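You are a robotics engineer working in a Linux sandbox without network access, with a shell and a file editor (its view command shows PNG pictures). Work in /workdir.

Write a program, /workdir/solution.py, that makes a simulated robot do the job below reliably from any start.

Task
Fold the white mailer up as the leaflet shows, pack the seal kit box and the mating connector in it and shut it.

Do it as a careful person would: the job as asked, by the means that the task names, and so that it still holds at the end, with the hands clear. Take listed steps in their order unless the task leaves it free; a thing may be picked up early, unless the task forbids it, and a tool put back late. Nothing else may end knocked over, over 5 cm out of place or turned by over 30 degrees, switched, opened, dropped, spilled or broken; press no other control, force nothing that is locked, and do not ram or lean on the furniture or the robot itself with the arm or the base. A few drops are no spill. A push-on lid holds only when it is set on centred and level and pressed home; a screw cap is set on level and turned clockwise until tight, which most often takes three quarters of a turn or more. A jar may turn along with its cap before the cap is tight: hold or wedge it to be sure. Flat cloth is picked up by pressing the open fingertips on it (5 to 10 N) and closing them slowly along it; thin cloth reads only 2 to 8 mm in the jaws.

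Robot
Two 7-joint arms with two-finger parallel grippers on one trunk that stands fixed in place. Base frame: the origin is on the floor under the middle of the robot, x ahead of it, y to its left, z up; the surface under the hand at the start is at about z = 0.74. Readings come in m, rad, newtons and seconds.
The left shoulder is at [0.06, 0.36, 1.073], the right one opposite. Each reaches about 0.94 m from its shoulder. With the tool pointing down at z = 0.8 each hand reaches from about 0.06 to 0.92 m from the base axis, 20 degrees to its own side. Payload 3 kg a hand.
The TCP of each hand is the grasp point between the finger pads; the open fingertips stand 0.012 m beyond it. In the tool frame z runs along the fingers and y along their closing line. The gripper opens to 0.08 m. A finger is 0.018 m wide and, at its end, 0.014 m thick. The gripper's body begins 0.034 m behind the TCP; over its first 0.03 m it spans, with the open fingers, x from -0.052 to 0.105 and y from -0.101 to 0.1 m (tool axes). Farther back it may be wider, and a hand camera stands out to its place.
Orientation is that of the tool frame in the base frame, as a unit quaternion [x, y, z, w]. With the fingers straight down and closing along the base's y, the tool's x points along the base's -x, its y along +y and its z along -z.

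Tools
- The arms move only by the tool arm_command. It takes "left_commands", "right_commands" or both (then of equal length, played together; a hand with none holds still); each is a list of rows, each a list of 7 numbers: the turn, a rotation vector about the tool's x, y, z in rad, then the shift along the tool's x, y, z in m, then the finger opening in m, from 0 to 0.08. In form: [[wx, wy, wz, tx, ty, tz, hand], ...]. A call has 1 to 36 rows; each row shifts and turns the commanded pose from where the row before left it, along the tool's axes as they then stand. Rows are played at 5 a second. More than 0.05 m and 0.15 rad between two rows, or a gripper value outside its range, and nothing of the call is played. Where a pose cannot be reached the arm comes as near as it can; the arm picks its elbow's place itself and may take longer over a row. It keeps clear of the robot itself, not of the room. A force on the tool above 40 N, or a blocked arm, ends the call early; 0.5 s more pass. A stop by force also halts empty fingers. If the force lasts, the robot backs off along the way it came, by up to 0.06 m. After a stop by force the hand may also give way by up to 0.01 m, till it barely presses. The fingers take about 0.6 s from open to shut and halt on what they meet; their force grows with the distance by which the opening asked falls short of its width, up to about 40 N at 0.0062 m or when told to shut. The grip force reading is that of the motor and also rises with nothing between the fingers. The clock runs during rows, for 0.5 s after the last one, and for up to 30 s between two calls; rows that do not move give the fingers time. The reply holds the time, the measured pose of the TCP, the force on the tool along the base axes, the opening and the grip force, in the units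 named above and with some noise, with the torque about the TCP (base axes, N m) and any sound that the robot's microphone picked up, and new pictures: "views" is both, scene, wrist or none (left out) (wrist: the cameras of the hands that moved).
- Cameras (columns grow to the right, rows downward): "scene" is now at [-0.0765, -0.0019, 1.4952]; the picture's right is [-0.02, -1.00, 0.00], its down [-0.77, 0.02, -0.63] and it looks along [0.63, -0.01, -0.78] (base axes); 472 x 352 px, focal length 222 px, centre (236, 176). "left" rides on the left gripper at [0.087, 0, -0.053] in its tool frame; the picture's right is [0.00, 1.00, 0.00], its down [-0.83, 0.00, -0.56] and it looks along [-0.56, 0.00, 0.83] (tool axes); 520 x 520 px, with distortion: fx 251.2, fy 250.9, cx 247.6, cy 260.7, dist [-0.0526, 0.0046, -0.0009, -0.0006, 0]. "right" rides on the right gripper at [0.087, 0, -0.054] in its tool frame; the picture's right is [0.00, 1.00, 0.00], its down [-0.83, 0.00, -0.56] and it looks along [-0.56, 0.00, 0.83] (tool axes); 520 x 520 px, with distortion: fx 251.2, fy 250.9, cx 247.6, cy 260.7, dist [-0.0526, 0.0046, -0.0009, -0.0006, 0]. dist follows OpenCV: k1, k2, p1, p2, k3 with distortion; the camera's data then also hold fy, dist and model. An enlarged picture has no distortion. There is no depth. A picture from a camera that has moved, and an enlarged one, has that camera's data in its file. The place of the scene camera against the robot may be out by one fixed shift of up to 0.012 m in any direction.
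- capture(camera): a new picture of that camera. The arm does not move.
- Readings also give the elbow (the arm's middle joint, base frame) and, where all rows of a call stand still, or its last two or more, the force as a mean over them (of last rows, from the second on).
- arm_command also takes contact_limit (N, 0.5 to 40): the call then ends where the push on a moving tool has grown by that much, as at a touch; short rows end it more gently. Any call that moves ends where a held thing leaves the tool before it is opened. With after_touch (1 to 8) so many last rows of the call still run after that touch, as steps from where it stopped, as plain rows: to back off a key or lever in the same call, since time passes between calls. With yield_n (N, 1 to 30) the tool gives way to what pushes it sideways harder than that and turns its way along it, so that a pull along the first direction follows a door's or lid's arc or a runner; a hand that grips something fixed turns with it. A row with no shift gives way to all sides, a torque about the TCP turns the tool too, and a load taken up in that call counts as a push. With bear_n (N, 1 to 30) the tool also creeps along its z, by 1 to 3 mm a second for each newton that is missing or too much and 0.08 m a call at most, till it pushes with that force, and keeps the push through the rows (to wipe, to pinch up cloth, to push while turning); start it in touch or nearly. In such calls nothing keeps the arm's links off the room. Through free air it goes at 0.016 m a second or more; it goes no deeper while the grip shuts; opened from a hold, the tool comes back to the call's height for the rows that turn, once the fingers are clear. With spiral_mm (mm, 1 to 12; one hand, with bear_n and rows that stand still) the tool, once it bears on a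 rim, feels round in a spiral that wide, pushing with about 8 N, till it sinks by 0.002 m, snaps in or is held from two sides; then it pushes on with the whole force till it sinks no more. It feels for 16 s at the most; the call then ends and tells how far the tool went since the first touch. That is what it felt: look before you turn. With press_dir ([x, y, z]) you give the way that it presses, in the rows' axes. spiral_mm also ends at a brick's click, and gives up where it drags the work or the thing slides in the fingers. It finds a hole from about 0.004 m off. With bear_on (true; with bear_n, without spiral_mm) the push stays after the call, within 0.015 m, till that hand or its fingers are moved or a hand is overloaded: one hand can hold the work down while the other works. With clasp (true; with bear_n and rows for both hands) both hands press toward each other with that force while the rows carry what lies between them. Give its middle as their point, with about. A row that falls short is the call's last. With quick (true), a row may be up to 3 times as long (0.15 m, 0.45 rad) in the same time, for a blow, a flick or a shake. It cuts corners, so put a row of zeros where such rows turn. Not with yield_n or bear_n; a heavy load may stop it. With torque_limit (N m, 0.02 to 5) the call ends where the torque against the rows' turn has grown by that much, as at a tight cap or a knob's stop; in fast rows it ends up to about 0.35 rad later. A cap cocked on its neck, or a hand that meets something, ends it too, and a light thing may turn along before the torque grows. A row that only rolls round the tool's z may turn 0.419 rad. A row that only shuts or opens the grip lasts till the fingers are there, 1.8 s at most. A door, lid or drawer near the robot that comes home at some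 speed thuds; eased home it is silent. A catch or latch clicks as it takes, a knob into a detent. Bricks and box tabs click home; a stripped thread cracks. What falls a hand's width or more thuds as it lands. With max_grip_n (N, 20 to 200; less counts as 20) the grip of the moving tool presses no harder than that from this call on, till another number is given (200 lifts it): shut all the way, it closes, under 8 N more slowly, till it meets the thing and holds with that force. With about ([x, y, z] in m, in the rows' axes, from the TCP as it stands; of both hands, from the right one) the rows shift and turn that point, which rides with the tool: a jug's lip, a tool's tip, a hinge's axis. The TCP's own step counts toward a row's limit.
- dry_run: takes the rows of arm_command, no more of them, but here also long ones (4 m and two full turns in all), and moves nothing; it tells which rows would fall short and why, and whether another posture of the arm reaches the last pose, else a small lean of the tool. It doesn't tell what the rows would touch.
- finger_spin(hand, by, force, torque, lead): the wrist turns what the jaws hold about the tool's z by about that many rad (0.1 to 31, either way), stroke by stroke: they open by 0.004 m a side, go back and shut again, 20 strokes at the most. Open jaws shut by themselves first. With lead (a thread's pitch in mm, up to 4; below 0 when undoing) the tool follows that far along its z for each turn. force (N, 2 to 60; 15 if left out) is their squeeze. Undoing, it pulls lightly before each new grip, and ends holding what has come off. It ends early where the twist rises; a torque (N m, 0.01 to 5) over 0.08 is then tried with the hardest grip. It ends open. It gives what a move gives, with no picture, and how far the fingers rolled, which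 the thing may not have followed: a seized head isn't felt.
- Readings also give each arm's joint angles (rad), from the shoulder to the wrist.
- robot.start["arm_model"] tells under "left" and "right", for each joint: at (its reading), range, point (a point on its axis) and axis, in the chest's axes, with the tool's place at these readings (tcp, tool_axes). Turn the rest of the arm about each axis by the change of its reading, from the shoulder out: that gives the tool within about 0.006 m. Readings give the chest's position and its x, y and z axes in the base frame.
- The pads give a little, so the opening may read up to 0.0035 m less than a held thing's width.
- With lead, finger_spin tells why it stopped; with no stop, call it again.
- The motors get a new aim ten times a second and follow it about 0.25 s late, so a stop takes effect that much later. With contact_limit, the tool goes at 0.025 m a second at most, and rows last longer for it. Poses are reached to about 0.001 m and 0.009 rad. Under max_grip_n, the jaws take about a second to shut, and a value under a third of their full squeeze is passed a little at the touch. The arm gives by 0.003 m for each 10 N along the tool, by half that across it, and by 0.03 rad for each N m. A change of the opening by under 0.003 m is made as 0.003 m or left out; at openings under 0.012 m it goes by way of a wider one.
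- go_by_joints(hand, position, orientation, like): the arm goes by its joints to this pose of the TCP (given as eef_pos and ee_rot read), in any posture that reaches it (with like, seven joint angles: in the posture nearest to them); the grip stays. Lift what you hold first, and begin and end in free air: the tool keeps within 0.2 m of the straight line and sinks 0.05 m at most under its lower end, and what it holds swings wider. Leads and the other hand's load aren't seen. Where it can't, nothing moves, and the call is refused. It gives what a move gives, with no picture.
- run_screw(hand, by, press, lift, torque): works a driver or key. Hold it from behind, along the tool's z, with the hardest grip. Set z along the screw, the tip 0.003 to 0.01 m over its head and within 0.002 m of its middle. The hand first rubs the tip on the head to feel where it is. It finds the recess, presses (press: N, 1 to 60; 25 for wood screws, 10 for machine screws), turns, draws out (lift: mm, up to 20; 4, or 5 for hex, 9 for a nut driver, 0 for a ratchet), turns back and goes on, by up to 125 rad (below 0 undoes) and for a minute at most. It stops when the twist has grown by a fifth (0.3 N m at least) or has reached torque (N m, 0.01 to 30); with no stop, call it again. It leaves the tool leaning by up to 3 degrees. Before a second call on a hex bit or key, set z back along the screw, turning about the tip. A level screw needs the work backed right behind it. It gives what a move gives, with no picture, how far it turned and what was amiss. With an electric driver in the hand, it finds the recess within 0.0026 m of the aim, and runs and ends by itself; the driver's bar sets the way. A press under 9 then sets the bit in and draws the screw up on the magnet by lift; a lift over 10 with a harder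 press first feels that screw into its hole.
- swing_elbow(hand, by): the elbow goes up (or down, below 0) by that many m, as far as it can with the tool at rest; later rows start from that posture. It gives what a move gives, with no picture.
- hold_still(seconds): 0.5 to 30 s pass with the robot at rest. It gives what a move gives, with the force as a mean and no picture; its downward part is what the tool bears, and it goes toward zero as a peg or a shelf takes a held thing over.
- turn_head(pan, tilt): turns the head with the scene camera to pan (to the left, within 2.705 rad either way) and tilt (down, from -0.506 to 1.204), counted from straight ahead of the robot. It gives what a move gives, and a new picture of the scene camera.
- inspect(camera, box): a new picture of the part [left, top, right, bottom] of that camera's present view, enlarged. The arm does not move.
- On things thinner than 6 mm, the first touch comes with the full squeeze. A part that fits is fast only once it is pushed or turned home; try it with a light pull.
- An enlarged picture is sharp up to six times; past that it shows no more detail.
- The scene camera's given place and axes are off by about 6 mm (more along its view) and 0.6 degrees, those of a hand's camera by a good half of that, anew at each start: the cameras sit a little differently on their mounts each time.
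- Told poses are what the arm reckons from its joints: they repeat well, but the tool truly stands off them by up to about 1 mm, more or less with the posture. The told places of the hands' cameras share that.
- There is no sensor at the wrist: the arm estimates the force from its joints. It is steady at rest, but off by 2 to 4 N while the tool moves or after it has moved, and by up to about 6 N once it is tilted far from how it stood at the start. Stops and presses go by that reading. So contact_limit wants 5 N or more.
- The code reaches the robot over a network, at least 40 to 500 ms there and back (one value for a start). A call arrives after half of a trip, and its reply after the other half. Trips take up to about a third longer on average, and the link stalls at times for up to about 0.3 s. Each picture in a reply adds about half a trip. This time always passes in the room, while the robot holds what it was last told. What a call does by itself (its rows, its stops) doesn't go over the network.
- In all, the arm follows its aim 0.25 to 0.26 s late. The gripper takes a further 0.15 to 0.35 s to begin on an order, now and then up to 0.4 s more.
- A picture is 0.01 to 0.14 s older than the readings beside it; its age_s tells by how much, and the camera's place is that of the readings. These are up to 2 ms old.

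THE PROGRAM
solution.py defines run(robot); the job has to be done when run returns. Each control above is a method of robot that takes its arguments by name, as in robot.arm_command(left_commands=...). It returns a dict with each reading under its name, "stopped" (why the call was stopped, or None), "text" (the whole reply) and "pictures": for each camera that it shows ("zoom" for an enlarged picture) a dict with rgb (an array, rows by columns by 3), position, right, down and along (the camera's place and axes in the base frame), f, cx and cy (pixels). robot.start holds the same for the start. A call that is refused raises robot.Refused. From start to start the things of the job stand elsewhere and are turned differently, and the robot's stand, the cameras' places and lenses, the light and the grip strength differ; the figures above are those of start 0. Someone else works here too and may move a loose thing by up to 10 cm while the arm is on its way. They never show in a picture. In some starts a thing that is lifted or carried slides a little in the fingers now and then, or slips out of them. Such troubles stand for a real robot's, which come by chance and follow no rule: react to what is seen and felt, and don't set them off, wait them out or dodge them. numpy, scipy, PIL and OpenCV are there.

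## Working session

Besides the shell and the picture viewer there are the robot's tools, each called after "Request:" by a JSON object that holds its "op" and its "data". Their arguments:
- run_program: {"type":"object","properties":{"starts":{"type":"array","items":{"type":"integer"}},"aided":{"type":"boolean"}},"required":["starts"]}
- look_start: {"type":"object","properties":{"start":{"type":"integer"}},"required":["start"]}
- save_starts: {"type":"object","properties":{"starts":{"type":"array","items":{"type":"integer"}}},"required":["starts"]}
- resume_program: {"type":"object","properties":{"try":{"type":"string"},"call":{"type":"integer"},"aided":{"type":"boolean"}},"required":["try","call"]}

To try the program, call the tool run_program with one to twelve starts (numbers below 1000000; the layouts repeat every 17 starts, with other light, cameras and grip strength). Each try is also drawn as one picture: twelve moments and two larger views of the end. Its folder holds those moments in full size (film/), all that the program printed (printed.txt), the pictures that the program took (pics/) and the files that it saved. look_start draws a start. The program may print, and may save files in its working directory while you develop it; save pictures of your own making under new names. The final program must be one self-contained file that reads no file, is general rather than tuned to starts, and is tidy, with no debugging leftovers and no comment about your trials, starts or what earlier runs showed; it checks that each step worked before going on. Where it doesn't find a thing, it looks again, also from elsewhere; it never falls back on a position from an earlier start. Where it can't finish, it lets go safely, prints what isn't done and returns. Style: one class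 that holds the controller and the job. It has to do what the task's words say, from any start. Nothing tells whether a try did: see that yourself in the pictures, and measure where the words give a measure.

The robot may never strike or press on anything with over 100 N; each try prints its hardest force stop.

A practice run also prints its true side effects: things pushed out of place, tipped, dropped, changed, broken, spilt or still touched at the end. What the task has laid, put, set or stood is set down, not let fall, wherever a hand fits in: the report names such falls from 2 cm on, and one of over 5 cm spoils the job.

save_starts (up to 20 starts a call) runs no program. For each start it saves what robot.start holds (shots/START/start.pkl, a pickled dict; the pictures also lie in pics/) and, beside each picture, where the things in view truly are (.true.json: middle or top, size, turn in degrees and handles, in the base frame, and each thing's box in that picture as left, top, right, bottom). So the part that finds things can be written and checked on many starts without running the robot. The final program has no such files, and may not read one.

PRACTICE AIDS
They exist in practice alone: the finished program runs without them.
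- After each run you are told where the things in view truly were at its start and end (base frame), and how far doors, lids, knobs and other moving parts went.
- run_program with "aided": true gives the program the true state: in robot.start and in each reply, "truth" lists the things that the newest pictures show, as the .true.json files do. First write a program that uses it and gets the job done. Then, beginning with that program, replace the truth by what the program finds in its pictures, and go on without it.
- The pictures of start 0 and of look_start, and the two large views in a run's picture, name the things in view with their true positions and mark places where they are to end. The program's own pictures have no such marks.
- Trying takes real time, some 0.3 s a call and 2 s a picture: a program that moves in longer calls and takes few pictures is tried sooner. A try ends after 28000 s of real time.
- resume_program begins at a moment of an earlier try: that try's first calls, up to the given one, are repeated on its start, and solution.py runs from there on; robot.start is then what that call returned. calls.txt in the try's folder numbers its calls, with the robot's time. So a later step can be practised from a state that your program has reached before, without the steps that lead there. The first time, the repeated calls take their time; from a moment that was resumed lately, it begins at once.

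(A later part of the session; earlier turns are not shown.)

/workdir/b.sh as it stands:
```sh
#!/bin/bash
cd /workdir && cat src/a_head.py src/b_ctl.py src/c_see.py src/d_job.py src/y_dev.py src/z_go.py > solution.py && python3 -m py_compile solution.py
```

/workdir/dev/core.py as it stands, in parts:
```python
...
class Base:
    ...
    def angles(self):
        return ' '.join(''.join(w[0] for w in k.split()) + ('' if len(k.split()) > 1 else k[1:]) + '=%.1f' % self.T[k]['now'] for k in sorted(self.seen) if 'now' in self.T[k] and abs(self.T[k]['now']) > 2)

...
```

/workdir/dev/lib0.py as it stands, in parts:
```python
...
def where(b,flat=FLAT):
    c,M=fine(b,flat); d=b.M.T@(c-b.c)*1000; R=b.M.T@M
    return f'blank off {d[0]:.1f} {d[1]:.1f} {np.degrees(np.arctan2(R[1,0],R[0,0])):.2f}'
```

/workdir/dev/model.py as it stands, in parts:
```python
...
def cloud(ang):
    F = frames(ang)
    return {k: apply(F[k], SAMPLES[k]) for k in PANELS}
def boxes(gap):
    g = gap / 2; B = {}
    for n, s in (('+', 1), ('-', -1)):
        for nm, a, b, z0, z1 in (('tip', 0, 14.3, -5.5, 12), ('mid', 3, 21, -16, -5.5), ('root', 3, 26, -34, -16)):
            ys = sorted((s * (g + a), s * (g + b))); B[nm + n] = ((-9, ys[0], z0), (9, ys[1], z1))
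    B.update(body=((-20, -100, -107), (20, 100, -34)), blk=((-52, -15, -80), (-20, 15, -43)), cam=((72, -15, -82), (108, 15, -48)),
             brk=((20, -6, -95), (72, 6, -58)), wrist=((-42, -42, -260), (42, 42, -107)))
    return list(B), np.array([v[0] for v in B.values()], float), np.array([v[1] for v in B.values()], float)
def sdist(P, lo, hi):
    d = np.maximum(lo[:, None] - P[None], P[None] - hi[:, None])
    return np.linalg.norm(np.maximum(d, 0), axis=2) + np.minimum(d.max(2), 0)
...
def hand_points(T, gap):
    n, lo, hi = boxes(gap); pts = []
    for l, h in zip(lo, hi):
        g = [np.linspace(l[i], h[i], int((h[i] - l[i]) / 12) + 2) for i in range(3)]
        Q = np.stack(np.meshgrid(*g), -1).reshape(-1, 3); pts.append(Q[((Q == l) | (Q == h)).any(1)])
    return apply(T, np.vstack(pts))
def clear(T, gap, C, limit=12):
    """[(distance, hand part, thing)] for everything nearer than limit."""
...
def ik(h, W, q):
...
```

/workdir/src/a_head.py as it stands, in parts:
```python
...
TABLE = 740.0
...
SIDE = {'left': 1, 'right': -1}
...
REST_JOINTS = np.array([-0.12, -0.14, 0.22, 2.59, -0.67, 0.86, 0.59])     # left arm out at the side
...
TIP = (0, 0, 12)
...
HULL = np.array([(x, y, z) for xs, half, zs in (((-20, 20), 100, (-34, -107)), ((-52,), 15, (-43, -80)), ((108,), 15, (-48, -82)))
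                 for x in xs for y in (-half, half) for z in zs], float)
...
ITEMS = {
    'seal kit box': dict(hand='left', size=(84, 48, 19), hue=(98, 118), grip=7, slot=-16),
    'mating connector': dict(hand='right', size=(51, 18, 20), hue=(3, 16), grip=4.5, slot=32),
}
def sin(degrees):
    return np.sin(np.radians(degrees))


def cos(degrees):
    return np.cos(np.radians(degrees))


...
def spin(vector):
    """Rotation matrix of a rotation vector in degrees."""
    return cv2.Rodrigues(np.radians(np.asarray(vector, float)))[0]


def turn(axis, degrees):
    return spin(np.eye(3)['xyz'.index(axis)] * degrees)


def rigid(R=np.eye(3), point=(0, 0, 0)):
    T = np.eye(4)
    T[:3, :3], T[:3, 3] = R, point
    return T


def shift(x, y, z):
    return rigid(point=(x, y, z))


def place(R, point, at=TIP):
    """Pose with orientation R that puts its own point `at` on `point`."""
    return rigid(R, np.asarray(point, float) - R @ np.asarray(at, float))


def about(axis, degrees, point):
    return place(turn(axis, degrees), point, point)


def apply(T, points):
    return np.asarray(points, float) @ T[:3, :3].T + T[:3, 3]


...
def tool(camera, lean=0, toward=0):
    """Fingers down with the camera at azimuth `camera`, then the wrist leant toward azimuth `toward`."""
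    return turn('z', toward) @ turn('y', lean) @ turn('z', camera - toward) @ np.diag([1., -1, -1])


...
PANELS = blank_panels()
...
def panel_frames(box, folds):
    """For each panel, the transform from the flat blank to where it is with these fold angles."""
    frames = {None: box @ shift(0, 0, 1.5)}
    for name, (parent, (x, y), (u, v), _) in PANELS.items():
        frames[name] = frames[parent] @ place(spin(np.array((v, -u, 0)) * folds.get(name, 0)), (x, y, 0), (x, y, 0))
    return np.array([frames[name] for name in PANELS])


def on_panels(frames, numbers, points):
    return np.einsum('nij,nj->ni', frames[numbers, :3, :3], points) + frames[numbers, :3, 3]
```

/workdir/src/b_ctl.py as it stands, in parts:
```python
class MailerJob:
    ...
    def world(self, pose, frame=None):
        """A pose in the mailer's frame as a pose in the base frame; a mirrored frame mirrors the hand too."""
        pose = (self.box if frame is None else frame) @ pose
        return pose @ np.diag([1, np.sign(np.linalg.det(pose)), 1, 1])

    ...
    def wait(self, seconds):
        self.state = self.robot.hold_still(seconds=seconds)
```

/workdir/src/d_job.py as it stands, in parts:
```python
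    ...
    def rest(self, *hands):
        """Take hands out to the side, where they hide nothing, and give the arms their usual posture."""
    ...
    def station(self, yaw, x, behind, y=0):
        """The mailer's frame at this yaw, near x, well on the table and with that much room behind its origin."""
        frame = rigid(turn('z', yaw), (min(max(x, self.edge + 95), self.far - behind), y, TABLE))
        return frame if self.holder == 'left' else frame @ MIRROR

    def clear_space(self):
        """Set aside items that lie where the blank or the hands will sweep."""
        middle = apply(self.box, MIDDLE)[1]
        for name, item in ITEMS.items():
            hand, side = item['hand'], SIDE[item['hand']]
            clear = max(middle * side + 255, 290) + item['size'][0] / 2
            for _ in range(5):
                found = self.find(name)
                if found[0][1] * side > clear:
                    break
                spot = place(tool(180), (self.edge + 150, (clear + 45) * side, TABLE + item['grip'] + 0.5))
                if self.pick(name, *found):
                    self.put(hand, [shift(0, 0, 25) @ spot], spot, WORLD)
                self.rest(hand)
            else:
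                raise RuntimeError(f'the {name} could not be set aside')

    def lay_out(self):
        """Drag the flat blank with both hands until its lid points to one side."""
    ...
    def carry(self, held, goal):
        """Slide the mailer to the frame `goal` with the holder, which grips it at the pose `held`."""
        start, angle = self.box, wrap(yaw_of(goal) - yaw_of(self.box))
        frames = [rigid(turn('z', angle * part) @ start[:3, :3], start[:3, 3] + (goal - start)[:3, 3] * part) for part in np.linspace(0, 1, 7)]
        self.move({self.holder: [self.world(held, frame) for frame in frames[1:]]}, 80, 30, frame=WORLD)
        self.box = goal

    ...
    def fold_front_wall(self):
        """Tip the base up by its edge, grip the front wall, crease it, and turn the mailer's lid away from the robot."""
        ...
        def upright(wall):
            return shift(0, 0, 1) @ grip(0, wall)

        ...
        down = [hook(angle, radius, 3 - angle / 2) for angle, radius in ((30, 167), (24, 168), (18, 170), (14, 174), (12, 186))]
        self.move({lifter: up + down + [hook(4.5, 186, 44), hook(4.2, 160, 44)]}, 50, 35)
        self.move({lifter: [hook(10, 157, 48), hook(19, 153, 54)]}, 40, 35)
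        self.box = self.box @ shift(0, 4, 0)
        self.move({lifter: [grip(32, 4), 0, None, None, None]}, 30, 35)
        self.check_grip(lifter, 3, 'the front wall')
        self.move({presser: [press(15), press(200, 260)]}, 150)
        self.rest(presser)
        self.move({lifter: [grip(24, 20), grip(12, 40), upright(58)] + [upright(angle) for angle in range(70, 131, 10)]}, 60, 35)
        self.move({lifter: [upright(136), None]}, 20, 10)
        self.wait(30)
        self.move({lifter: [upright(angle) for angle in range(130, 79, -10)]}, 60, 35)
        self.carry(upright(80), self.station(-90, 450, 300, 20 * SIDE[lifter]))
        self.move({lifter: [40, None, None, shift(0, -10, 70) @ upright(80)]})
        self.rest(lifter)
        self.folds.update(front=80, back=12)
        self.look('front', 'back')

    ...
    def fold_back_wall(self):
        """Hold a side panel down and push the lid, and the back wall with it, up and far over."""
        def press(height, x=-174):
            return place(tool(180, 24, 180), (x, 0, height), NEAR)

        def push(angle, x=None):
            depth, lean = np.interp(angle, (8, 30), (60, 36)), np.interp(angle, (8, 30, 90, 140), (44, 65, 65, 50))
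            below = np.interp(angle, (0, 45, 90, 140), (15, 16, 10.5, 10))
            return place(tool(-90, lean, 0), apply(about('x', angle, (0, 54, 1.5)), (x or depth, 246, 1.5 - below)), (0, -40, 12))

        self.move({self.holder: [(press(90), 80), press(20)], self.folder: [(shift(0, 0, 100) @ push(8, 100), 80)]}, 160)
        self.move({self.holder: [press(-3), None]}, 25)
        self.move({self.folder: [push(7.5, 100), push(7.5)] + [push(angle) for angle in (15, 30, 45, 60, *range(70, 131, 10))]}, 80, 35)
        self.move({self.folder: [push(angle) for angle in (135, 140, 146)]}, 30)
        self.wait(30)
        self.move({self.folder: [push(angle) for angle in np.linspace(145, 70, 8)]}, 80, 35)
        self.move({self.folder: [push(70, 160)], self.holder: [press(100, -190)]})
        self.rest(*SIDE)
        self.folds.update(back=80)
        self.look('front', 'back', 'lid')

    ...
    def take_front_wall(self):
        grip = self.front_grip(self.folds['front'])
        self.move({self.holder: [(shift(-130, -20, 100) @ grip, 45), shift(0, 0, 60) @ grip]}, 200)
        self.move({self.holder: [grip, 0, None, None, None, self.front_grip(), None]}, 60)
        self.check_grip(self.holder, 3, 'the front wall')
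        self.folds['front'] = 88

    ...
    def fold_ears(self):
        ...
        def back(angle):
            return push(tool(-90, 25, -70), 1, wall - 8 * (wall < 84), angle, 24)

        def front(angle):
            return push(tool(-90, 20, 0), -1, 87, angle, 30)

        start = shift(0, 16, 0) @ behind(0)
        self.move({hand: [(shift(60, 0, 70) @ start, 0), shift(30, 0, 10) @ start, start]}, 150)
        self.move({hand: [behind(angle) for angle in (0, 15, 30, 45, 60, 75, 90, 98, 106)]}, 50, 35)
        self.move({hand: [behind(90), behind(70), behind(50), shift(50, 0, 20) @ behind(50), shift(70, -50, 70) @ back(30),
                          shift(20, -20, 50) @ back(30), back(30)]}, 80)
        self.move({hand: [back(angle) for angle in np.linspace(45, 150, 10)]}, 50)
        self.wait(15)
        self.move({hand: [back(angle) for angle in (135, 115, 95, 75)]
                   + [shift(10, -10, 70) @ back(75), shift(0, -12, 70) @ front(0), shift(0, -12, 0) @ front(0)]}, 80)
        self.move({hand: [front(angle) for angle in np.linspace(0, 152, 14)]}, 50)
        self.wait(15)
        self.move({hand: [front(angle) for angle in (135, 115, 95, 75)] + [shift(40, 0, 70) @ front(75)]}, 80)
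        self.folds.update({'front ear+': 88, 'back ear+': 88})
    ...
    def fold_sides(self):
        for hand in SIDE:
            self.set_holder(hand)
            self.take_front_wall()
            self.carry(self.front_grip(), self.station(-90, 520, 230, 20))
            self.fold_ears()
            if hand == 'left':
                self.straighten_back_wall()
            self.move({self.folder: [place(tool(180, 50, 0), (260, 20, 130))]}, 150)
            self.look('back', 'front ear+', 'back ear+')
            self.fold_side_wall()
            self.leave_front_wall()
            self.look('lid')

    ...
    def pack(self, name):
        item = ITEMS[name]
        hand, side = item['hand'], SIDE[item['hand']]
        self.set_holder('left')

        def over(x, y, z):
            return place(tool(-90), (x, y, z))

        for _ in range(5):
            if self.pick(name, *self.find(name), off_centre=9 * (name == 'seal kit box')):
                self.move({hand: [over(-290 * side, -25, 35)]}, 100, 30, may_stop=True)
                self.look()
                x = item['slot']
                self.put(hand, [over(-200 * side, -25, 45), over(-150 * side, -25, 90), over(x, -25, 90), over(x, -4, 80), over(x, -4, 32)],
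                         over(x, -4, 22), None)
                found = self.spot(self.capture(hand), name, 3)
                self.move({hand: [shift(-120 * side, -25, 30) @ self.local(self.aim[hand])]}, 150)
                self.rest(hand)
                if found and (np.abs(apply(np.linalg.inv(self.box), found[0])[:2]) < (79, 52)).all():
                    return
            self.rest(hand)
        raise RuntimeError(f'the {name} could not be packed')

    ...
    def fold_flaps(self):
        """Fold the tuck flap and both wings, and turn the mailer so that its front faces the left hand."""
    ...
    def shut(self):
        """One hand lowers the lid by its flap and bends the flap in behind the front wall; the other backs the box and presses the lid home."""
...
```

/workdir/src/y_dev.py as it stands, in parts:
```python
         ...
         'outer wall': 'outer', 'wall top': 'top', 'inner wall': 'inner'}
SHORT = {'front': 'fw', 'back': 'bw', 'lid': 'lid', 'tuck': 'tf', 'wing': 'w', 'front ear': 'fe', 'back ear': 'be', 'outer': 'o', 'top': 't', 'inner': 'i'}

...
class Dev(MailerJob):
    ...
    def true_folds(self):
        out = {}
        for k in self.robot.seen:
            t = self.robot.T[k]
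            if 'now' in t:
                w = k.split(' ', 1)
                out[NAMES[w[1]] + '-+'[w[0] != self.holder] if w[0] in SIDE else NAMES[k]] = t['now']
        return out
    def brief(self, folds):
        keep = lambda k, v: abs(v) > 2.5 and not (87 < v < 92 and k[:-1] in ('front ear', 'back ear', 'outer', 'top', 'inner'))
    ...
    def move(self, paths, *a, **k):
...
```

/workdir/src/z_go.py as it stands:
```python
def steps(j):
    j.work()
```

```bash
cd /workdir && cat > dry.py <<'E'
"""Kinematic dry run with stubbed vision."""
import sys; sys.path.insert(0,'dev')
import model as M, pickle
exec(''.join(open(f'src/{n}.py').read() for n in ('a_head','b_ctl','c_see','d_job')))
np.set_printoptions(precision=1, suppress=True, linewidth=200)
class Fake:
    def __init__(s):
        s.start=dict(M.START); s.st=dict(s.start); s.log=[]; s.t=0; s.n=0
        s.P={h:rigid(Rotation.from_quat(s.st[h+'_ee_rot']).as_matrix(),1000*np.array(s.st[h+'_eef_pos'])) for h in SIDE}
        s.g={h:80 for h in SIDE}
    def arm_command(s,**k):
        f=sys._getframe(2); s.n+=1
        for i in range(len(k.get('left_commands') or k['right_commands'])):
            for h in SIDE:
                if h+'_commands' in k:
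                    r=np.array(k[h+'_commands'][i]); assert np.linalg.norm(r[:3])<=.15 and np.linalg.norm(r[3:6])<=.05,(f.f_lineno,r); assert 0<=r[6]<=.08,r
                    s.P[h]=s.P[h]@rigid(spin(np.degrees(r[:3])),1000*r[3:6]); s.g[h]=r[6]*1000
            s.t+=.2; s.log.append((f.f_code.co_name,f.f_lineno,dict(s.P),dict(s.g),[h for h in SIDE if h+'_commands' in k],s.job.box,dict(s.job.folds)))
        s.st=dict(s.st,text='click click' if 'bear_n' in k else '',stopped=None)
        for h in SIDE:
            s.st[h+'_eef_pos']=s.P[h][:3,3]/1000; s.st[h+'_ee_rot']=Rotation.from_matrix(s.P[h][:3,:3]).as_quat(); s.st[h+'_opening']=max(s.g[h],s.width)/1000
            s.st[h+'_joint angles']=REST_JOINTS*np.resize((SIDE[h],1),7)
        return s.st
    def hold_still(s,seconds): s.t+=seconds; return s.st
class Dry(MailerJob):
    def look(s,*c,**k): return 0
    def check_grip(s,*a): pass
    def capture(s,c): return None
    def find(s,name): s.robot.width=ITEMS[name]['size'][1]; return s.where[name]
    def spot(s,v,name,h=0): s.robot.width=ITEMS[name]['size'][1]; return (s.box[:3,3],0) if h else s.where[name]
def dry(edge,far,x,y,yaw):
    r=Fake(); j=r.job=Dry(r); r.width=0; j.edge,j.far=edge,far; j.box=rigid(turn('z',yaw),(x,y,TABLE))
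    j.where={'seal kit box':(np.array((edge+150,380,TABLE)),0),'mating connector':(np.array((edge+150,-360,TABLE)),0)}
    j.rest(*SIDE); j.lay_out(); j.fold_front_wall(); j.fold_back_wall(); j.fold_sides()
    for n in ITEMS: j.pack(n)
    r.width=0; j.fold_flaps(); j.shut()
    return r
if __name__=='__main__':
  for case in ((230,700,390,-50,-113),(480,970,650,-100,45)):
    r=dry(*case); print(case,'time',round(r.t),'calls',r.n)
    S={}; q={h:REST_JOINTS*np.resize((SIDE[h],1),7) for h in SIDE}
    for i,(fn,ln,P,g,hands,box,folds) in enumerate(r.log):
        if i%2: continue
        d=S.setdefault(fn,dict(low=0,leaf=1e9,hh=1e9,ik=0,q6=9,q4=0))
        pts={h:M.hand_points(P[h],g[h]) for h in SIDE}
        for h in hands:
            p=pts[h]; low=p[p[:,2]<TABLE+28]
            if len(low): d['low']=max(d['low'],np.abs(low[:,1]).max())
            u=p[p[:,2]<TABLE+275]
            if len(u): d['leaf']=min(d['leaf'],(case[1]+(u[:,2]-TABLE)*.3-u[:,0]).min())
            if fn=='rest': q[h]=REST_JOINTS*np.resize((SIDE[h],1),7); continue
            q[h],e,_=M.ik(h,P[h],q[h]); d['ik']=max(d['ik'],e); d['q6']=min(d['q6'],q[h][5]); d['q4']=max(d['q4'],q[h][3])
        n,lo,hi=M.boxes(g['left']); d['hh']=min(d['hh'],M.sdist(apply(np.linalg.inv(P['left']),pts['right']),lo,hi).min())
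    for k,d in S.items(): print(f'  {k:22s}',{a:round(float(b),2 if a in('ik','q6','q4') else 0) for a,b in d.items()})
E
timeout 550 python3 dry.py
```

```text
Traceback (most recent call last):
  File "/workdir/dry.py", line 40, in <module>
    r=dry(*case); print(case,'time',round(r.t),'calls',r.n)
  File "/workdir/dry.py", line 34, in dry
    j.rest(*SIDE); j.lay_out(); j.fold_front_wall(); j.fold_back_wall(); j.fold_sides()
                                ~~~~~~~~~~~~~~~~~^^
  File "<string>", line 643, in fold_front_wall
  File "<string>", line 235, in move
  File "<string>", line 222, in rows
RuntimeError: a hand would meet the table
```

```bash
cd /workdir && sed -n 643p solution.py; python3 - <<'E'
exec(open('/workdir/src/a_head.py').read())
def hook(angle, radius, lean): return place(tool(0, lean, -90), (-30, 54 - radius * cos(angle), 0.5 + radius * sin(angle)), (0, 40, 12))
def grip(base, wall): return about('x', -base, (0, 54, 1.5)) @ about('x', -wall, (0, -54, 1.5)) @ place(tool(0, 90, -90), (-30, -105, 1.5))
for a in ((12,186,-3),(4.5,186,44),(4.2,160,44),(10,157,48),(19,153,54)): print(a, apply(hook(*a),HULL)[:,2].min().round(1), apply(hook(*a),[(0,-54,12)])[:,2].round(1))
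for a in ((32,4),(24,20),(12,40),(0,58),(0,136)): print(a, apply(grip(*a),HULL)[:,2].min().round(1))
E
diff <(sed -n '/def front_wall/,/def carry/p' runs/025_start12/solution.py) <(sed -n '/def front_wall/,/def carry/p' dev/steps.py); grep -v '^\s*$' runs/025_start12/printed.txt | cut -c1-200 | head -20
```

```text
        self.move({lifter: [upright(136), None]}, 20, 10)
(12, 186, -3) 77.8 [34.3]
(4.5, 186, 44) 6.5 [80.4]
(4.2, 160, 44) 3.6 [77.5]
(10, 157, 48) 14.0 [97.6]
(19, 153, 54) 28.8 [126.4]
(32, 4) 34.8
(24, 20) 40.9
(12, 40) 38.8
(0, 58) 30.8
(0, 136) -3.1
[24] hold l: e=[0.2 0.  0.9] F=[-1  0  2] g=79.8 r: e=[-1.3 -0.   5.3] F=[ 0 -2 15] g=79.8 |  off(0,0,0)
[26] engage l: e=[-0.5 -2.4  0.3] F=[-3 -8  3] g=80.0 |  off(-0,2,0)
[29] lift l: e=[-0.4 -3.1  1.4] F=[-3 -7  4] g=80.0 | bw=30.5 fw=9.7 lid=0.4 off(0,12,-0) z=28 tilt=31
[31] ease l: e=[-0.2  0.9  0.3] F=[0 1 2] g=79.8 | bw=6.9 fw=0.8 lid=0.4 off(-0,5,-0) z=6 tilt=7
[34] under l: e=[0.3 0.9 0.3] F=[-1 -1  1] g=79.8 | bw=6.9 fw=0.8 lid=0.4 off(-0,5,-0) z=6 tilt=7
[36] raise l: e=[0.3 0.3 0.5] F=[ 0  2 -1] g=79.9 | bw=19.3 fw=1.9 lid=0.4 off(-0,8,-0) z=18 tilt=20
[39] grip l: e=[0.  0.4 0.6] F=[-2  0 -1] g=2.5 | bw=31.2 fw=4.8 lid=0.5 off(0,8,-0) z=28 tilt=32
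[47] over l: e=[0.  0.6 0.4] F=[0 1 6] g=2.6 | bw=10.4 fw=128.9 tf=0.6 off(-1,1,0)
[48] over l: e=[0.3 0.4 0.1] F=[-2  1  6] g=2.5 | bw=10.4 fw=132.3 tf=0.6 off(-0,0,0)
[50] over l: e=[0.  0.4 0.7] F=[1 0 6] g=2.5 | bw=2.2 fw=135.0 lfe=-0.5 rfe=-0.5 off(-1,0,-0)
[83] back l: e=[ 0.2 -0.2  0.7] F=[0 2 3] g=2.5 | bw=5.8 fw=80.0 lfe=-1.2 low=0.4 rfe=-1.2 tf=0.6 off(0,-0,-0)
[88] carry l: e=[ 0.5 -0.4  0.4] F=[-2  2  4] g=2.5 | bw=5.8 fw=79.4 lfe=-1.2 low=0.4 rfe=-1.2 off(22,57,87)
[90] free l: e=[-0.2 -0.2  0.5] F=[3 0 0] g=39.5 | bw=6.0 fw=79.4 lfe=-1.2 rfe=-1.2 off(-1,1,-0) z=6 tilt=6
    peek bw=6.0 fw=79.4 lfe=-1.2 rfe=-1.2 off(-1,1,-0) z=6 tilt=6
[101] hold l: e=[0.3 0.1 6. ] F=[-1 -1 20] g=79.3 | bw=6.1 fw=79.4 lfe=-1.2 lid=-0.5 tf=0.6 off(0,-0,-0)
[104] under r: e=[1.2 0.4 0.3] F=[0 0 0] g=80.0 | bw=7.2 fw=79.4 lfe=-1.2 lid=-0.5 tf=0.6 off(0,0,0)
    peek bw=7.5 fw=79.4 lfe=-1.2 lid=-0.5 tf=0.6 off(0,0,0)
[107] push 60 r: e=[ 0.4 -0.5 -0.2] F=[-2  1  0] g=79.8 l: e=[0.4 0.2 6. ] F=[-1  0 20] g=79.3 | bw=8.1 fw=79.4 lbe=1.1 lfe=-1.2 lwt=1.5 lid=-1.8 tf=0.6 off(0,-1,-0)
[110] push 100 r: e=[0.7 0.5 0.3] F=[-1  2  0] g=79.8 l: e=[0.4 0.2 6. ] F=[ 0  1 19] g=79.3 | bw=11.5 fw=79.4 lbe=1.1 lfe=-1.2 lwt=1.5 lid=-1.8 rfe=-1.1 off(0,-0,-0)
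[113] push 130 r: e=[ 0.3 -0.5  0.5] F=[-1  2 -1] g=79.8 l: e=[0.4 0.2 6. ] F=[ 0  0 19] g=79.3 | bw=11.5 fw=79.4 lbe=1.1 lfe=-1.2 lwt=1.5 lid=-1.8 rfe=-1.1 off(0,-0,-0)
```

```bash
cd /workdir && python3 - <<'E'
s=open('src/d_job.py').read()
s=s.replace("""        self.move({lifter: [upright(136), None]}, 20, 10)
        self.wait(30)
        self.move({lifter: [upright(angle) for angle in range(130, 79, -10)]}, 60, 35)
        self.carry(upright(80), self.station(-90, 450, 300, 20 * SIDE[lifter]))
        self.move({lifter: [40, None, None, shift(0, -10, 70) @ upright(80)]})
        self.rest(lifter)
        self.folds.update(front=80, back=12)
        self.look('front', 'back')
""","""        self.wait(25)
        self.move({lifter: [upright(angle) for angle in range(120, 79, -10)]}, 60, 35)
        self.carry(upright(80), self.station(-90, 450, 300, 20 * SIDE[lifter]))
        self.move({lifter: [40, None, None, shift(0, -10, 70) @ upright(80)]})
        self.rest(lifter)
        self.folds.update(front=77, tip=9)
        self.look('tip', 'front')
""")
s=s.replace("range(70, 131, 10)]}, 60, 35)\n        self.wait(25)","range(71, 132, 10)]}, 60, 35)\n        self.wait(25)")
s=s.replace("self.folds.update(back=80)","self.folds.update(back=80, tip=0)")
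open('src/d_job.py','w').write(s)
s=open('src/a_head.py').read()
s=s.replace('''    """For each panel, the transform from the flat blank to where it is with these fold angles."""
    frames = {None: box @ shift(0, 0, 1.5)}
    for name, (parent, (x, y), (u, v), _) in PANELS.items():
        frames[name] = frames[parent] @ place(spin(np.array((v, -u, 0)) * folds.get(name, 0)), (x, y, 0), (x, y, 0))
''','''    """For each panel, the transform from the flat blank to where it is with these fold angles.

    The angle 'tip' raises the base about the back crease while the lid's side lies on the table.
    """
    tip = folds.get('tip', 0)
    frames = {None: box @ shift(0, 0, 1.5) @ about('x', -tip, (0, 54, 0))}
    for name, (parent, (x, y), (u, v), _) in PANELS.items():
        angle = folds.get(name, 0) + tip * (name == 'back')
        frames[name] = frames[parent] @ place(spin(np.array((v, -u, 0)) * angle), (x, y, 0), (x, y, 0))
''')
open('src/a_head.py','w').write(s)
s=open('src/y_dev.py').read()
s=s.replace("""        return out
""","""        m = self.robot.T.get('white mailer')
        if m and m['tilt'] and 0 < out.get('back', 0) < 25 and self.folds.get('tip'): out['tip'] = min(m['tilt'], out['back']); out['back'] -= out['tip']
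        return out
""").replace("SHORT = {","SHORT = {'tip': 'tip', ")
open('src/y_dev.py','w').write(s)
E
./b.sh; timeout 550 python3 dry.py
```

```text
(230, 700, 390, -50, -113) time 528 calls 135
  rest                   {'low': 0.0, 'leaf': 33.0, 'hh': 144.0, 'ik': 0.0, 'q6': 9.0, 'q4': 0.0}
  lay_out                {'low': 163.0, 'leaf': 106.0, 'hh': 115.0, 'ik': 0.0, 'q6': 0.02, 'q4': 2.71}
  lift                   {'low': 0.0, 'leaf': 116.0, 'hh': 115.0, 'ik': 0.0, 'q6': 0.11, 'q4': 2.52}
  fold_front_wall        {'low': 297.0, 'leaf': 126.0, 'hh': 0.0, 'ik': 0.0, 'q6': 0.13, 'q4': 2.74}
  carry                  {'low': 0.0, 'leaf': 37.0, 'hh': 283.0, 'ik': 0.0, 'q6': -0.01, 'q4': 2.74}
  fold_back_wall         {'low': 313.0, 'leaf': 22.0, 'hh': 171.0, 'ik': 0.0, 'q6': 0.38, 'q4': 2.77}
  take_front_wall        {'low': 0.0, 'leaf': 210.0, 'hh': 304.0, 'ik': 0.13, 'q6': 0.23, 'q4': 3.04}
  fold_ears              {'low': 242.0, 'leaf': 38.0, 'hh': 8.0, 'ik': 0.0, 'q6': -0.55, 'q4': 2.56}
  straighten_back_wall   {'low': 0.0, 'leaf': 42.0, 'hh': 135.0, 'ik': 0.28, 'q6': -0.58, 'q4': 2.09}
  fold_sides             {'low': 0.0, 'leaf': 111.0, 'hh': 143.0, 'ik': 0.21, 'q6': -0.58, 'q4': 2.14}
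  fold_side_wall         {'low': 353.0, 'leaf': 146.0, 'hh': 17.0, 'ik': 0.29, 'q6': -0.58, 'q4': 2.55}
  leave_front_wall       {'low': 0.0, 'leaf': 213.0, 'hh': 324.0, 'ik': 0.0, 'q6': 0.23, 'q4': 2.89}
  pick                   {'low': 434.0, 'leaf': 266.0, 'hh': 528.0, 'ik': 0.0, 'q6': -0.06, 'q4': 2.99}
  hand_views             {'low': 0.0, 'leaf': 310.0, 'hh': 530.0, 'ik': 0.0, 'q6': 0.25, 'q4': 3.0}
  pack                   {'low': 0.0, 'leaf': 240.0, 'hh': 230.0, 'ik': 0.0, 'q6': 0.05, 'q4': 2.92}
  put                    {'low': 78.0, 'leaf': 205.0, 'hh': 196.0, 'ik': 0.0, 'q6': 0.17, 'q4': 2.73}
  fold_tuck              {'low': 0.0, 'leaf': 117.0, 'hh': 61.0, 'ik': 0.0, 'q6': 0.5, 'q4': 2.55}
  fold_wing              {'low': 0.0, 'leaf': 57.0, 'hh': 15.0, 'ik': 0.0, 'q6': 0.76, 'q4': 2.54}
  fold_flaps             {'low': 0.0, 'leaf': 19.0, 'hh': 299.0, 'ik': 0.0, 'q6': 0.22, 'q4': 2.81}
  shut                   {'low': 152.0, 'leaf': 119.0, 'hh': 29.0, 'ik': 0.0, 'q6': 0.45, 'q4': 2.58}
(480, 970, 650, -100, 45) time 526 calls 135
  rest                   {'low': 0.0, 'leaf': 261.0, 'hh': 151.0, 'ik': 0.0, 'q6': 9.0, 'q4': 0.0}
  lay_out                {'low': 168.0, 'leaf': 224.0, 'hh': 118.0, 'ik': 0.0, 'q6': 0.25, 'q4': 2.56}
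  lift                   {'low': 124.0, 'leaf': 272.0, 'hh': 119.0, 'ik': 0.0, 'q6': 0.27, 'q4': 2.32}
  fold_front_wall        {'low': 294.0, 'leaf': 271.0, 'hh': 1.0, 'ik': 0.0, 'q6': 0.29, 'q4': 2.57}
  carry                  {'low': 0.0, 'leaf': 246.0, 'hh': 239.0, 'ik': 0.0, 'q6': 0.2, 'q4': 2.32}
  fold_back_wall         {'low': 313.0, 'leaf': 117.0, 'hh': 171.0, 'ik': 0.0, 'q6': 0.44, 'q4': 2.57}
  take_front_wall        {'low': 0.0, 'leaf': 375.0, 'hh': 298.0, 'ik': 0.0, 'q6': 0.14, 'q4': 2.65}
  fold_ears              {'low': 249.0, 'leaf': 204.0, 'hh': 5.0, 'ik': 0.0, 'q6': -0.27, 'q4': 2.53}
  straighten_back_wall   {'low': 0.0, 'leaf': 208.0, 'hh': 126.0, 'ik': 0.0, 'q6': 0.63, 'q4': 2.26}
  fold_sides             {'low': 0.0, 'leaf': 254.0, 'hh': 130.0, 'ik': 0.0, 'q6': 0.64, 'q4': 2.3}
  fold_side_wall         {'low': 358.0, 'leaf': 311.0, 'hh': 17.0, 'ik': 0.0, 'q6': 0.3, 'q4': 2.39}
  leave_front_wall       {'low': 0.0, 'leaf': 378.0, 'hh': 323.0, 'ik': 0.0, 'q6': 0.3, 'q4': 2.61}
  pick                   {'low': 441.0, 'leaf': 306.0, 'hh': 529.0, 'ik': 0.0, 'q6': 0.4, 'q4': 2.49}
  hand_views             {'low': 0.0, 'leaf': 330.0, 'hh': 538.0, 'ik': 0.0, 'q6': 0.55, 'q4': 2.18}
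  pack                   {'low': 0.0, 'leaf': 325.0, 'hh': 213.0, 'ik': 0.0, 'q6': 0.35, 'q4': 2.38}
  put                    {'low': 78.0, 'leaf': 370.0, 'hh': 202.0, 'ik': 0.0, 'q6': 0.34, 'q4': 2.39}
  fold_tuck              {'low': 0.0, 'leaf': 289.0, 'hh': 60.0, 'ik': 0.0, 'q6': 0.61, 'q4': 2.54}
  fold_wing              {'low': 0.0, 'leaf': 222.0, 'hh': 9.0, 'ik': 0.0, 'q6': 0.84, 'q4': 2.53}
  fold_flaps             {'low': 0.0, 'leaf': 220.0, 'hh': 299.0, 'ik': 0.0, 'q6': 0.18, 'q4': 2.62}
  shut                   {'low': 162.0, 'leaf': 324.0, 'hh': 27.0, 'ik': 0.0, 'q6': 0.53, 'q4': 2.57}
```

```bash
cd /workdir && python3 - <<'E'
s=open('src/d_job.py').read()
s=s.replace("clear = max(middle * side + 255, 290)","clear = max(middle * side + 255, 340)")
s=s.replace("(self.edge + 150, (clear + 45) * side,","(max(500, self.edge + 100), (clear + 40) * side,")
s=s.replace("(shift(-130, -20, 100) @ grip, 45)","(shift(-90, 0, 100) @ grip, 45)")
s=s.replace("self.station(-90, 520, 230, 20)","self.station(-90, 520, 205, 20)")
open('src/d_job.py','w').write(s)
E
cat > t.py <<'E'
from dry import *
r=dry(230,700,390,-50,-113)
K={'front':'fw','back':'bw','lid':'lid','tuck':'tf','front ear':'fe','back ear':'be','wing':'lw','outer':'ow','top':'wt','inner':'iw'}
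S={}
for i,(fn,ln,P,g,hands,box,folds) in enumerate(r.log):
    if fn in('lay_out','lift','carry','pick','hand_views'): continue
    ang={({'+':'r','-':'l'}.get(k[-1],'')+K[k.rstrip('+-')]):v for k,v in folds.items() if k!='tip'}
    if fn=='fold_ears' and ang['bw']<85: ang['bw']=75
    key=(fn,ln,round(np.linalg.det(box))); d=S.setdefault(key,{})
    if i%2: continue
    C=M.cloud(ang)
    loc={h:r.job.world(P[h],np.linalg.inv(box)) for h in SIDE}
    for h in hands:
        o='left' if h=='right' else 'right'
        for dist,nm,k in M.clear(loc[h],g[h],dict(C,other=M.hand_points(loc[o],g[o])),8):
            if nm[:3] in('tip','mid','roo') and fn not in('rest','put','pack','take_front_wall','leave_front_wall','fold_flaps'): continue
            if fn=='fold_front_wall' and k!='other': continue
            kk=f'{h[0]}.{nm}/{k}'; d[kk]=min(d.get(kk,99),dist)
for k,d in S.items():
    if d: print(k,' '.join(f'{a}={b}' for a,b in d.items())[:260])
E
timeout 570 python3 t.py; ./b.sh
```

```text
('fold_front_wall', 640, 1) l.body/other=0.1
('fold_back_wall', 672, 1) r.body/table=2.9
('take_front_wall', 690, 1) l.tip+/fw=-1.5 l.tip-/fw=-6.9 l.mid+/fw=1.5 l.mid-/fw=-4.6 l.root+/fw=4.4 l.root-/fw=3.6
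('fold_ears', 724, 1) r.cam/rlw=2.2 r.body/rlw=-1.3 r.body/rfe=5.0 r.body/rbe=6.3
('fold_ears', 725, 1) r.body/rlw=1.5 r.body/rfe=7.1 r.cam/rfe=3.4 r.blk/rlw=6.0
('fold_ears', 727, 1) r.cam/rfe=-5.0 r.blk/rlw=7.4 r.cam/fw=3.6 r.brk/fw=4.9
('fold_ears', 729, 1) r.brk/fw=7.8 r.cam/fw=7.8 r.cam/rfe=6.7
('take_front_wall', 690, -1) r.mid+/liw=6.3 r.mid+/lwt=6.3 r.root+/liw=6.4 r.root+/lwt=6.4 r.tip+/fw=-3.2 r.tip-/fw=-1.5 r.mid+/fw=-0.2 r.mid-/fw=1.5 r.root+/fw=3.8 r.root-/fw=4.4 r.mid-/lwt=7.5 r.root-/lwt=7.6
('fold_ears', 724, -1) l.cam/rlw=2.5 l.body/rlw=1.7 l.body/rbe=3.7 l.body/rfe=3.7
('fold_ears', 725, -1) l.body/rlw=4.3 l.body/rbe=6.1 l.body/rfe=6.2 l.cam/rlw=6.9 l.blk/rlw=-4.7 l.cam/rfe=5.4
('fold_ears', 727, -1) l.blk/rlw=-5.3 l.cam/rfe=-4.6 l.brk/rfe=5.5 l.brk/fw=0.8 l.body/other=7.9
('fold_ears', 729, -1) l.brk/fw=2.4 l.brk/rfe=4.5
('leave_front_wall', 696, -1) r.mid+/liw=6.6 r.mid+/lwt=6.6 r.root+/liw=6.8 r.root+/lwt=6.8
('put', 834, 1) l.blk/lid=6.3 l.blk/tf=7.5 r.blk/lid=6.3 r.blk/tf=7.5
('put', 835, 1) l.body/liw=4.9 l.body/low=4.9 l.body/lwt=4.9 l.body/riw=4.9 l.body/rwt=4.9 l.blk/lid=5.9 l.body/row=6.2 r.body/riw=4.9 r.body/row=4.9 r.body/rwt=4.9 r.blk/lid=5.9
('put', 836, 1) l.body/liw=-0.1 l.body/low=-0.1 l.body/lwt=-0.1 l.body/riw=-0.1 l.body/rwt=-0.1 l.body/row=2.9 l.blk/lid=5.8 l.body/lfe=6.5 l.body/rfe=6.6 r.body/riw=-0.1 r.body/row=-0.1 r.body/rwt=-0.1 r.blk/lid=5.8 r.body/rfe=6.5
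('fold_tuck', 870, -1) l.body/tf=-21.3
('fold_tuck', 872, -1) l.body/tf=-21.3
('fold_wing', 885, -1) l.body/rlw=-21.4
('fold_wing', 887, -1) l.body/rlw=-21.0
('fold_flaps', 904, 1) l.blk/llw=-1.1 l.tip-/liw=-5.0 l.tip+/low=-4.7 l.mid-/liw=-2.0 l.mid-/lwt=-2.0 l.mid+/low=-1.7 l.mid+/lwt=-1.7 l.tip+/lwt=-1.6 l.tip+/lfe=-1.5 l.tip-/lfe=-1.5 l.tip-/lwt=-1.5 l.mid+/lfe=1.5 l.mid-/lfe=1.5 l.tip-/low=1.7 l.tip+/liw=2.0 l.mid-/low=4.7 l.mid+/liw
('fold_wing', 885, 1) r.body/rlw=-21.4
('fold_wing', 887, 1) r.body/rlw=-21.0
('fold_flaps', 908, 1) l.blk/llw=-1.1
('shut', 933, 1) r.body/lid=-21.5 r.body/tf=-20.5
('shut', 935, 1) r.body/lid=-21.5 r.body/tf=-21.5 r.blk/lid=-15.5 r.cam/lid=-6.8 r.cam/rlw=-6.5 r.brk/lid=-6.2 r.brk/rlw=2.0 r.cam/tf=4.6 r.blk/tf=6.4 r.brk/tf=3.9
('shut', 937, 1) r.body/lid=-21.5 r.body/tf=-21.5 r.blk/lid=-10.9 r.cam/lid=-6.8 r.cam/rlw=-6.5 r.brk/lid=-0.3 r.brk/rlw=3.5 r.blk/tf=0.8 r.cam/tf=0.8
```

```bash
cd /workdir && cat > t.py <<'E'
from dry import *
src=''.join(open(f'src/{n}.py').read() for n in ('a_head','b_ctl','c_see','d_job')).split('\n')
r=dry(230,700,390,-50,-113)
last=None
for i,(fn,ln,P,g,hands,box,folds) in enumerate(r.log):
    if fn!='fold_ears' or np.linalg.det(box)>0: continue
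    if ln!=last: print(ln,src[ln-1][:100]); last=ln; k=0
    k+=1
    T=r.job.world(P['left'],np.linalg.inv(box))
    c=[x for x in M.clear(T,0,M.cloud(dict(bw=89,fw=88)),5) if x[2] in('rlw','lid','fw','rfe','bw') and x[1][:3] not in('tip','mid','roo')]
    if c: print('   ',k,apply(T,TIP),c[:3])
E
python3 t.py; grep -v '^\s*$' runs/040_start12/printed.txt | cut -c1-200 | sed -n 4,16p
```

```text
723         self.move({hand: [(shift(60, 0, 70) @ start, 0), shift(30, 0, 10) @ start, start]}, 150)
724         self.move({hand: [behind(angle) for angle in (0, 15, 30, 45, 60, 75, 90, 98, 106)]}, 50, 35)
    5 [127.7  54.2  37.5] [(4.6, 'cam', 'rlw')]
    6 [127.5  48.3  37.6] [(4.2, 'cam', 'rlw')]
    7 [125.6  42.5  37.7] [(2.5, 'cam', 'rlw')]
    8 [123.7  36.7  37.8] [(4.1, 'cam', 'rlw')]
    14 [92.3 14.6 38.2] [(4.3, 'body', 'rlw')]
    15 [88.5 13.7 38.2] [(1.7, 'body', 'rlw'), (3.7, 'body', 'rfe')]
    16 [84.5 13.2 38.2] [(-0.9, 'body', 'rlw'), (1.7, 'body', 'rfe')]
725         self.move({hand: [behind(90), behind(70), behind(50), shift(50, 0, 20) @ behind(50), shift(7
    1 [92.3 14.6 38.2] [(4.3, 'body', 'rlw')]
    33 [142.7  33.5  63.1] [(4.3, 'blk', 'rlw')]
    34 [137.7  38.5  50.6] [(-0.8, 'blk', 'rlw')]
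    35 [132.7  43.5  38.1] [(-4.7, 'blk', 'rlw')]
    36 [127.7  48.5  25.6] [(-7.7, 'blk', 'rlw'), (-7.0, 'cam', 'rfe')]
727         self.move({hand: [back(angle) for angle in np.linspace(45, 150, 10)]}, 50)
    1 [125.9  38.7  25.8] [(-5.3, 'blk', 'rlw'), (-4.6, 'cam', 'rfe')]
    2 [122.3  31.1  25.9] [(-2.1, 'blk', 'rlw'), (1.6, 'cam', 'rfe')]
    3 [116.6  23.9  26. ] [(4.6, 'blk', 'rlw')]
    9 [74.9 12.  26.2] [(3.9, 'brk', 'fw')]
    10 [66.1 15.5 26.2] [(1.9, 'brk', 'fw')]
    11 [62.  18.4 26.1] [(0.8, 'brk', 'fw')]
    12 [57.9 21.3 26.1] [(-0.4, 'brk', 'fw')]
729         self.move({hand: [back(angle) for angle in (135, 115, 95, 75)]
    1 [68.6 14.3 26.2] [(2.4, 'brk', 'fw'), (4.5, 'brk', 'rfe')]
731         self.move({hand: [front(angle) for angle in np.linspace(0, 152, 14)]}, 50)
733         self.move({hand: [front(angle) for angle in (135, 115, 95, 75)] + [shift(40, 0, 70) @ front(
[420] ear l: e=[ 1.1  0.5 -0.4] F=[2 1 1] g=0.0 | bw=89.6 fw=89.4 lbe=103.5 rbe=89.5 rfe=89.5 riw=90.9 row=89.6 rwt=88.4 off(-0,0,0) z=2 tilt=1
[426] free l: e=[ 0.3 -0.3 -0.6] F=[ 0 -1  4] g=0.0 | bw=88.4 fw=87.7 lbe=53.7 llw=154.2 rbe=89.5 rfe=89.5 riw=91.1 row=89.6 rwt=88.3 off(-0,1,0)
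[430] crease l: e=[ 1.4 -0.4 -0.9] F=[ 3 -2  2] g=0.0 | bw=88.5 fw=87.9 lbe=142.9 llw=147.0 rbe=89.5 rfe=89.5 riw=91.1 row=89.6 rwt=88.3 off(-2,2,1)
    peek bw=88.5 fw=87.9 lbe=142.9 llw=147.0 rbe=89.5 rfe=89.5 riw=91.1 row=89.6 rwt=88.3 off(-2,2,1)
[451] free l: e=[ 0.8 -0.3 -0.5] F=[1 0 1] g=0.0 | bw=87.6 fw=87.9 lbe=85.3 rbe=89.5 rfe=89.5 riw=91.1 row=89.6 rwt=88.3 off(0,-0,-0)
[455] crease l: e=[ 0.9  0.  -0.8] F=[0 1 2] g=0.0 | bw=88.1 fw=88.0 lbe=85.3 lfe=150.5 llw=119.3 rbe=89.5 rfe=89.5 riw=91.1 row=89.6 rwt=88.3 off(0,0,0)
    peek bw=88.1 fw=88.0 lbe=85.3 lfe=150.5 llw=119.3 rbe=89.5 rfe=89.5 riw=91.1 row=89.6 rwt=88.3 off(0,0,0)
[474] free l: e=[ 1.4 -0.1 -1.1] F=[-2  0  1] g=0.0 | fw=87.9 lbe=85.3 lfe=90.2 llw=80.2 rbe=89.5 rfe=89.5 riw=91.1 row=89.6 rwt=88.3 off(0,-0,-0)
    q [-0.75  0.38  1.03  2.55  0.06  0.3   0.17] [ 0.56  0.42  0.15  2.34  1.28  0.26 -2.13]
[479] under l: e=[ 1.1 -0.4 -1. ] F=[-3  1  1] g=0.0 | bw=88.0 fw=88.0 rbe=89.5 rfe=89.5 riw=91.1 row=89.6 rwt=88.3 off(-1,0,0) z=8 tilt=5
    peek bw=88.0 fw=88.0 rbe=89.5 rfe=89.5 riw=91.1 row=89.6 rwt=88.3 off(-1,0,0) z=8 tilt=5
[481] down r: e=[-0.6  0.2 -0.8] F=[-2  0  0] g=2.8 l: e=[ 1.1 -0.5 -1.5] F=[ 0 -1 -1] g=0.0 | bw=88.0 fw=88.0 lbe=85.3 lfe=90.1 liw=7.5 low=14.5 lwt=8.3 rbe=89.5 rfe=89.5 riw=91.1 row=89.6 rwt=88.3 o
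[487] up l: e=[ 1.8 -0.2 -0.1] F=[2 0 1] g=0.0 | fw=89.1 lbe=89.4 lfe=90.1 liw=3.8 llw=92.3 low=89.5 lwt=4.8 rbe=89.5 rfe=89.5 riw=91.1 row=89.6 rwt=88.3 off(0,0,-0) z=2 tilt=2
```

```bash
cd /workdir && python3 - <<'E'
s=open('src/d_job.py').read()
s=s.replace("""shift(70, -50, 70) @ back(30),
                          shift(20, -20, 50) @ back(30), back(30)]}, 80)""","""shift(70, -15, 50) @ back(52),
                          shift(24, 0, 12) @ back(52), back(52)]}, 80)""")
s=s.replace("np.linspace(45, 150, 10)","np.linspace(60, 150, 9)")
s=s.replace("(0, 15, 30, 45, 60, 75, 90, 98, 106)","(0, 15, 30, 45, 60, 75, 90, 98, 103)")
s=s.replace("over(x, -4, 22), None)","over(x, -4, 22.5), None)")
open('src/d_job.py','w').write(s)
E
python3 t.py | grep -v "^7"; ./b.sh
```

```text
    5 [127.7  54.2  37.5] [(4.6, 'cam', 'rlw')]
    6 [127.5  48.3  37.6] [(4.2, 'cam', 'rlw')]
    7 [125.6  42.5  37.7] [(2.5, 'cam', 'rlw')]
    8 [123.7  36.7  37.8] [(4.1, 'cam', 'rlw')]
    14 [92.3 14.6 38.2] [(4.3, 'body', 'rlw')]
    15 [88.5 13.7 38.2] [(1.7, 'body', 'rlw'), (3.7, 'body', 'rfe')]
    16 [86.1 13.3 38.2] [(0.1, 'body', 'rlw'), (2.5, 'body', 'rfe')]
    1 [92.3 14.6 38.2] [(4.3, 'body', 'rlw')]
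    33 [136.   34.1  31.9] [(-0.7, 'blk', 'rlw')]
    34 [124.   34.1  25.9] [(-3.6, 'blk', 'rlw'), (-1.3, 'cam', 'rfe')]
    1 [120.9  28.9  25.9] [(-0.2, 'blk', 'rlw'), (3.7, 'cam', 'rfe')]
    7 [74.3 12.2 26.2] [(3.8, 'brk', 'fw')]
    8 [65.8 15.7 26.2] [(1.9, 'brk', 'fw')]
    9 [57.9 21.3 26.1] [(-0.4, 'brk', 'fw')]
    1 [68.6 14.3 26.2] [(2.4, 'brk', 'fw'), (4.5, 'brk', 'rfe')]
```

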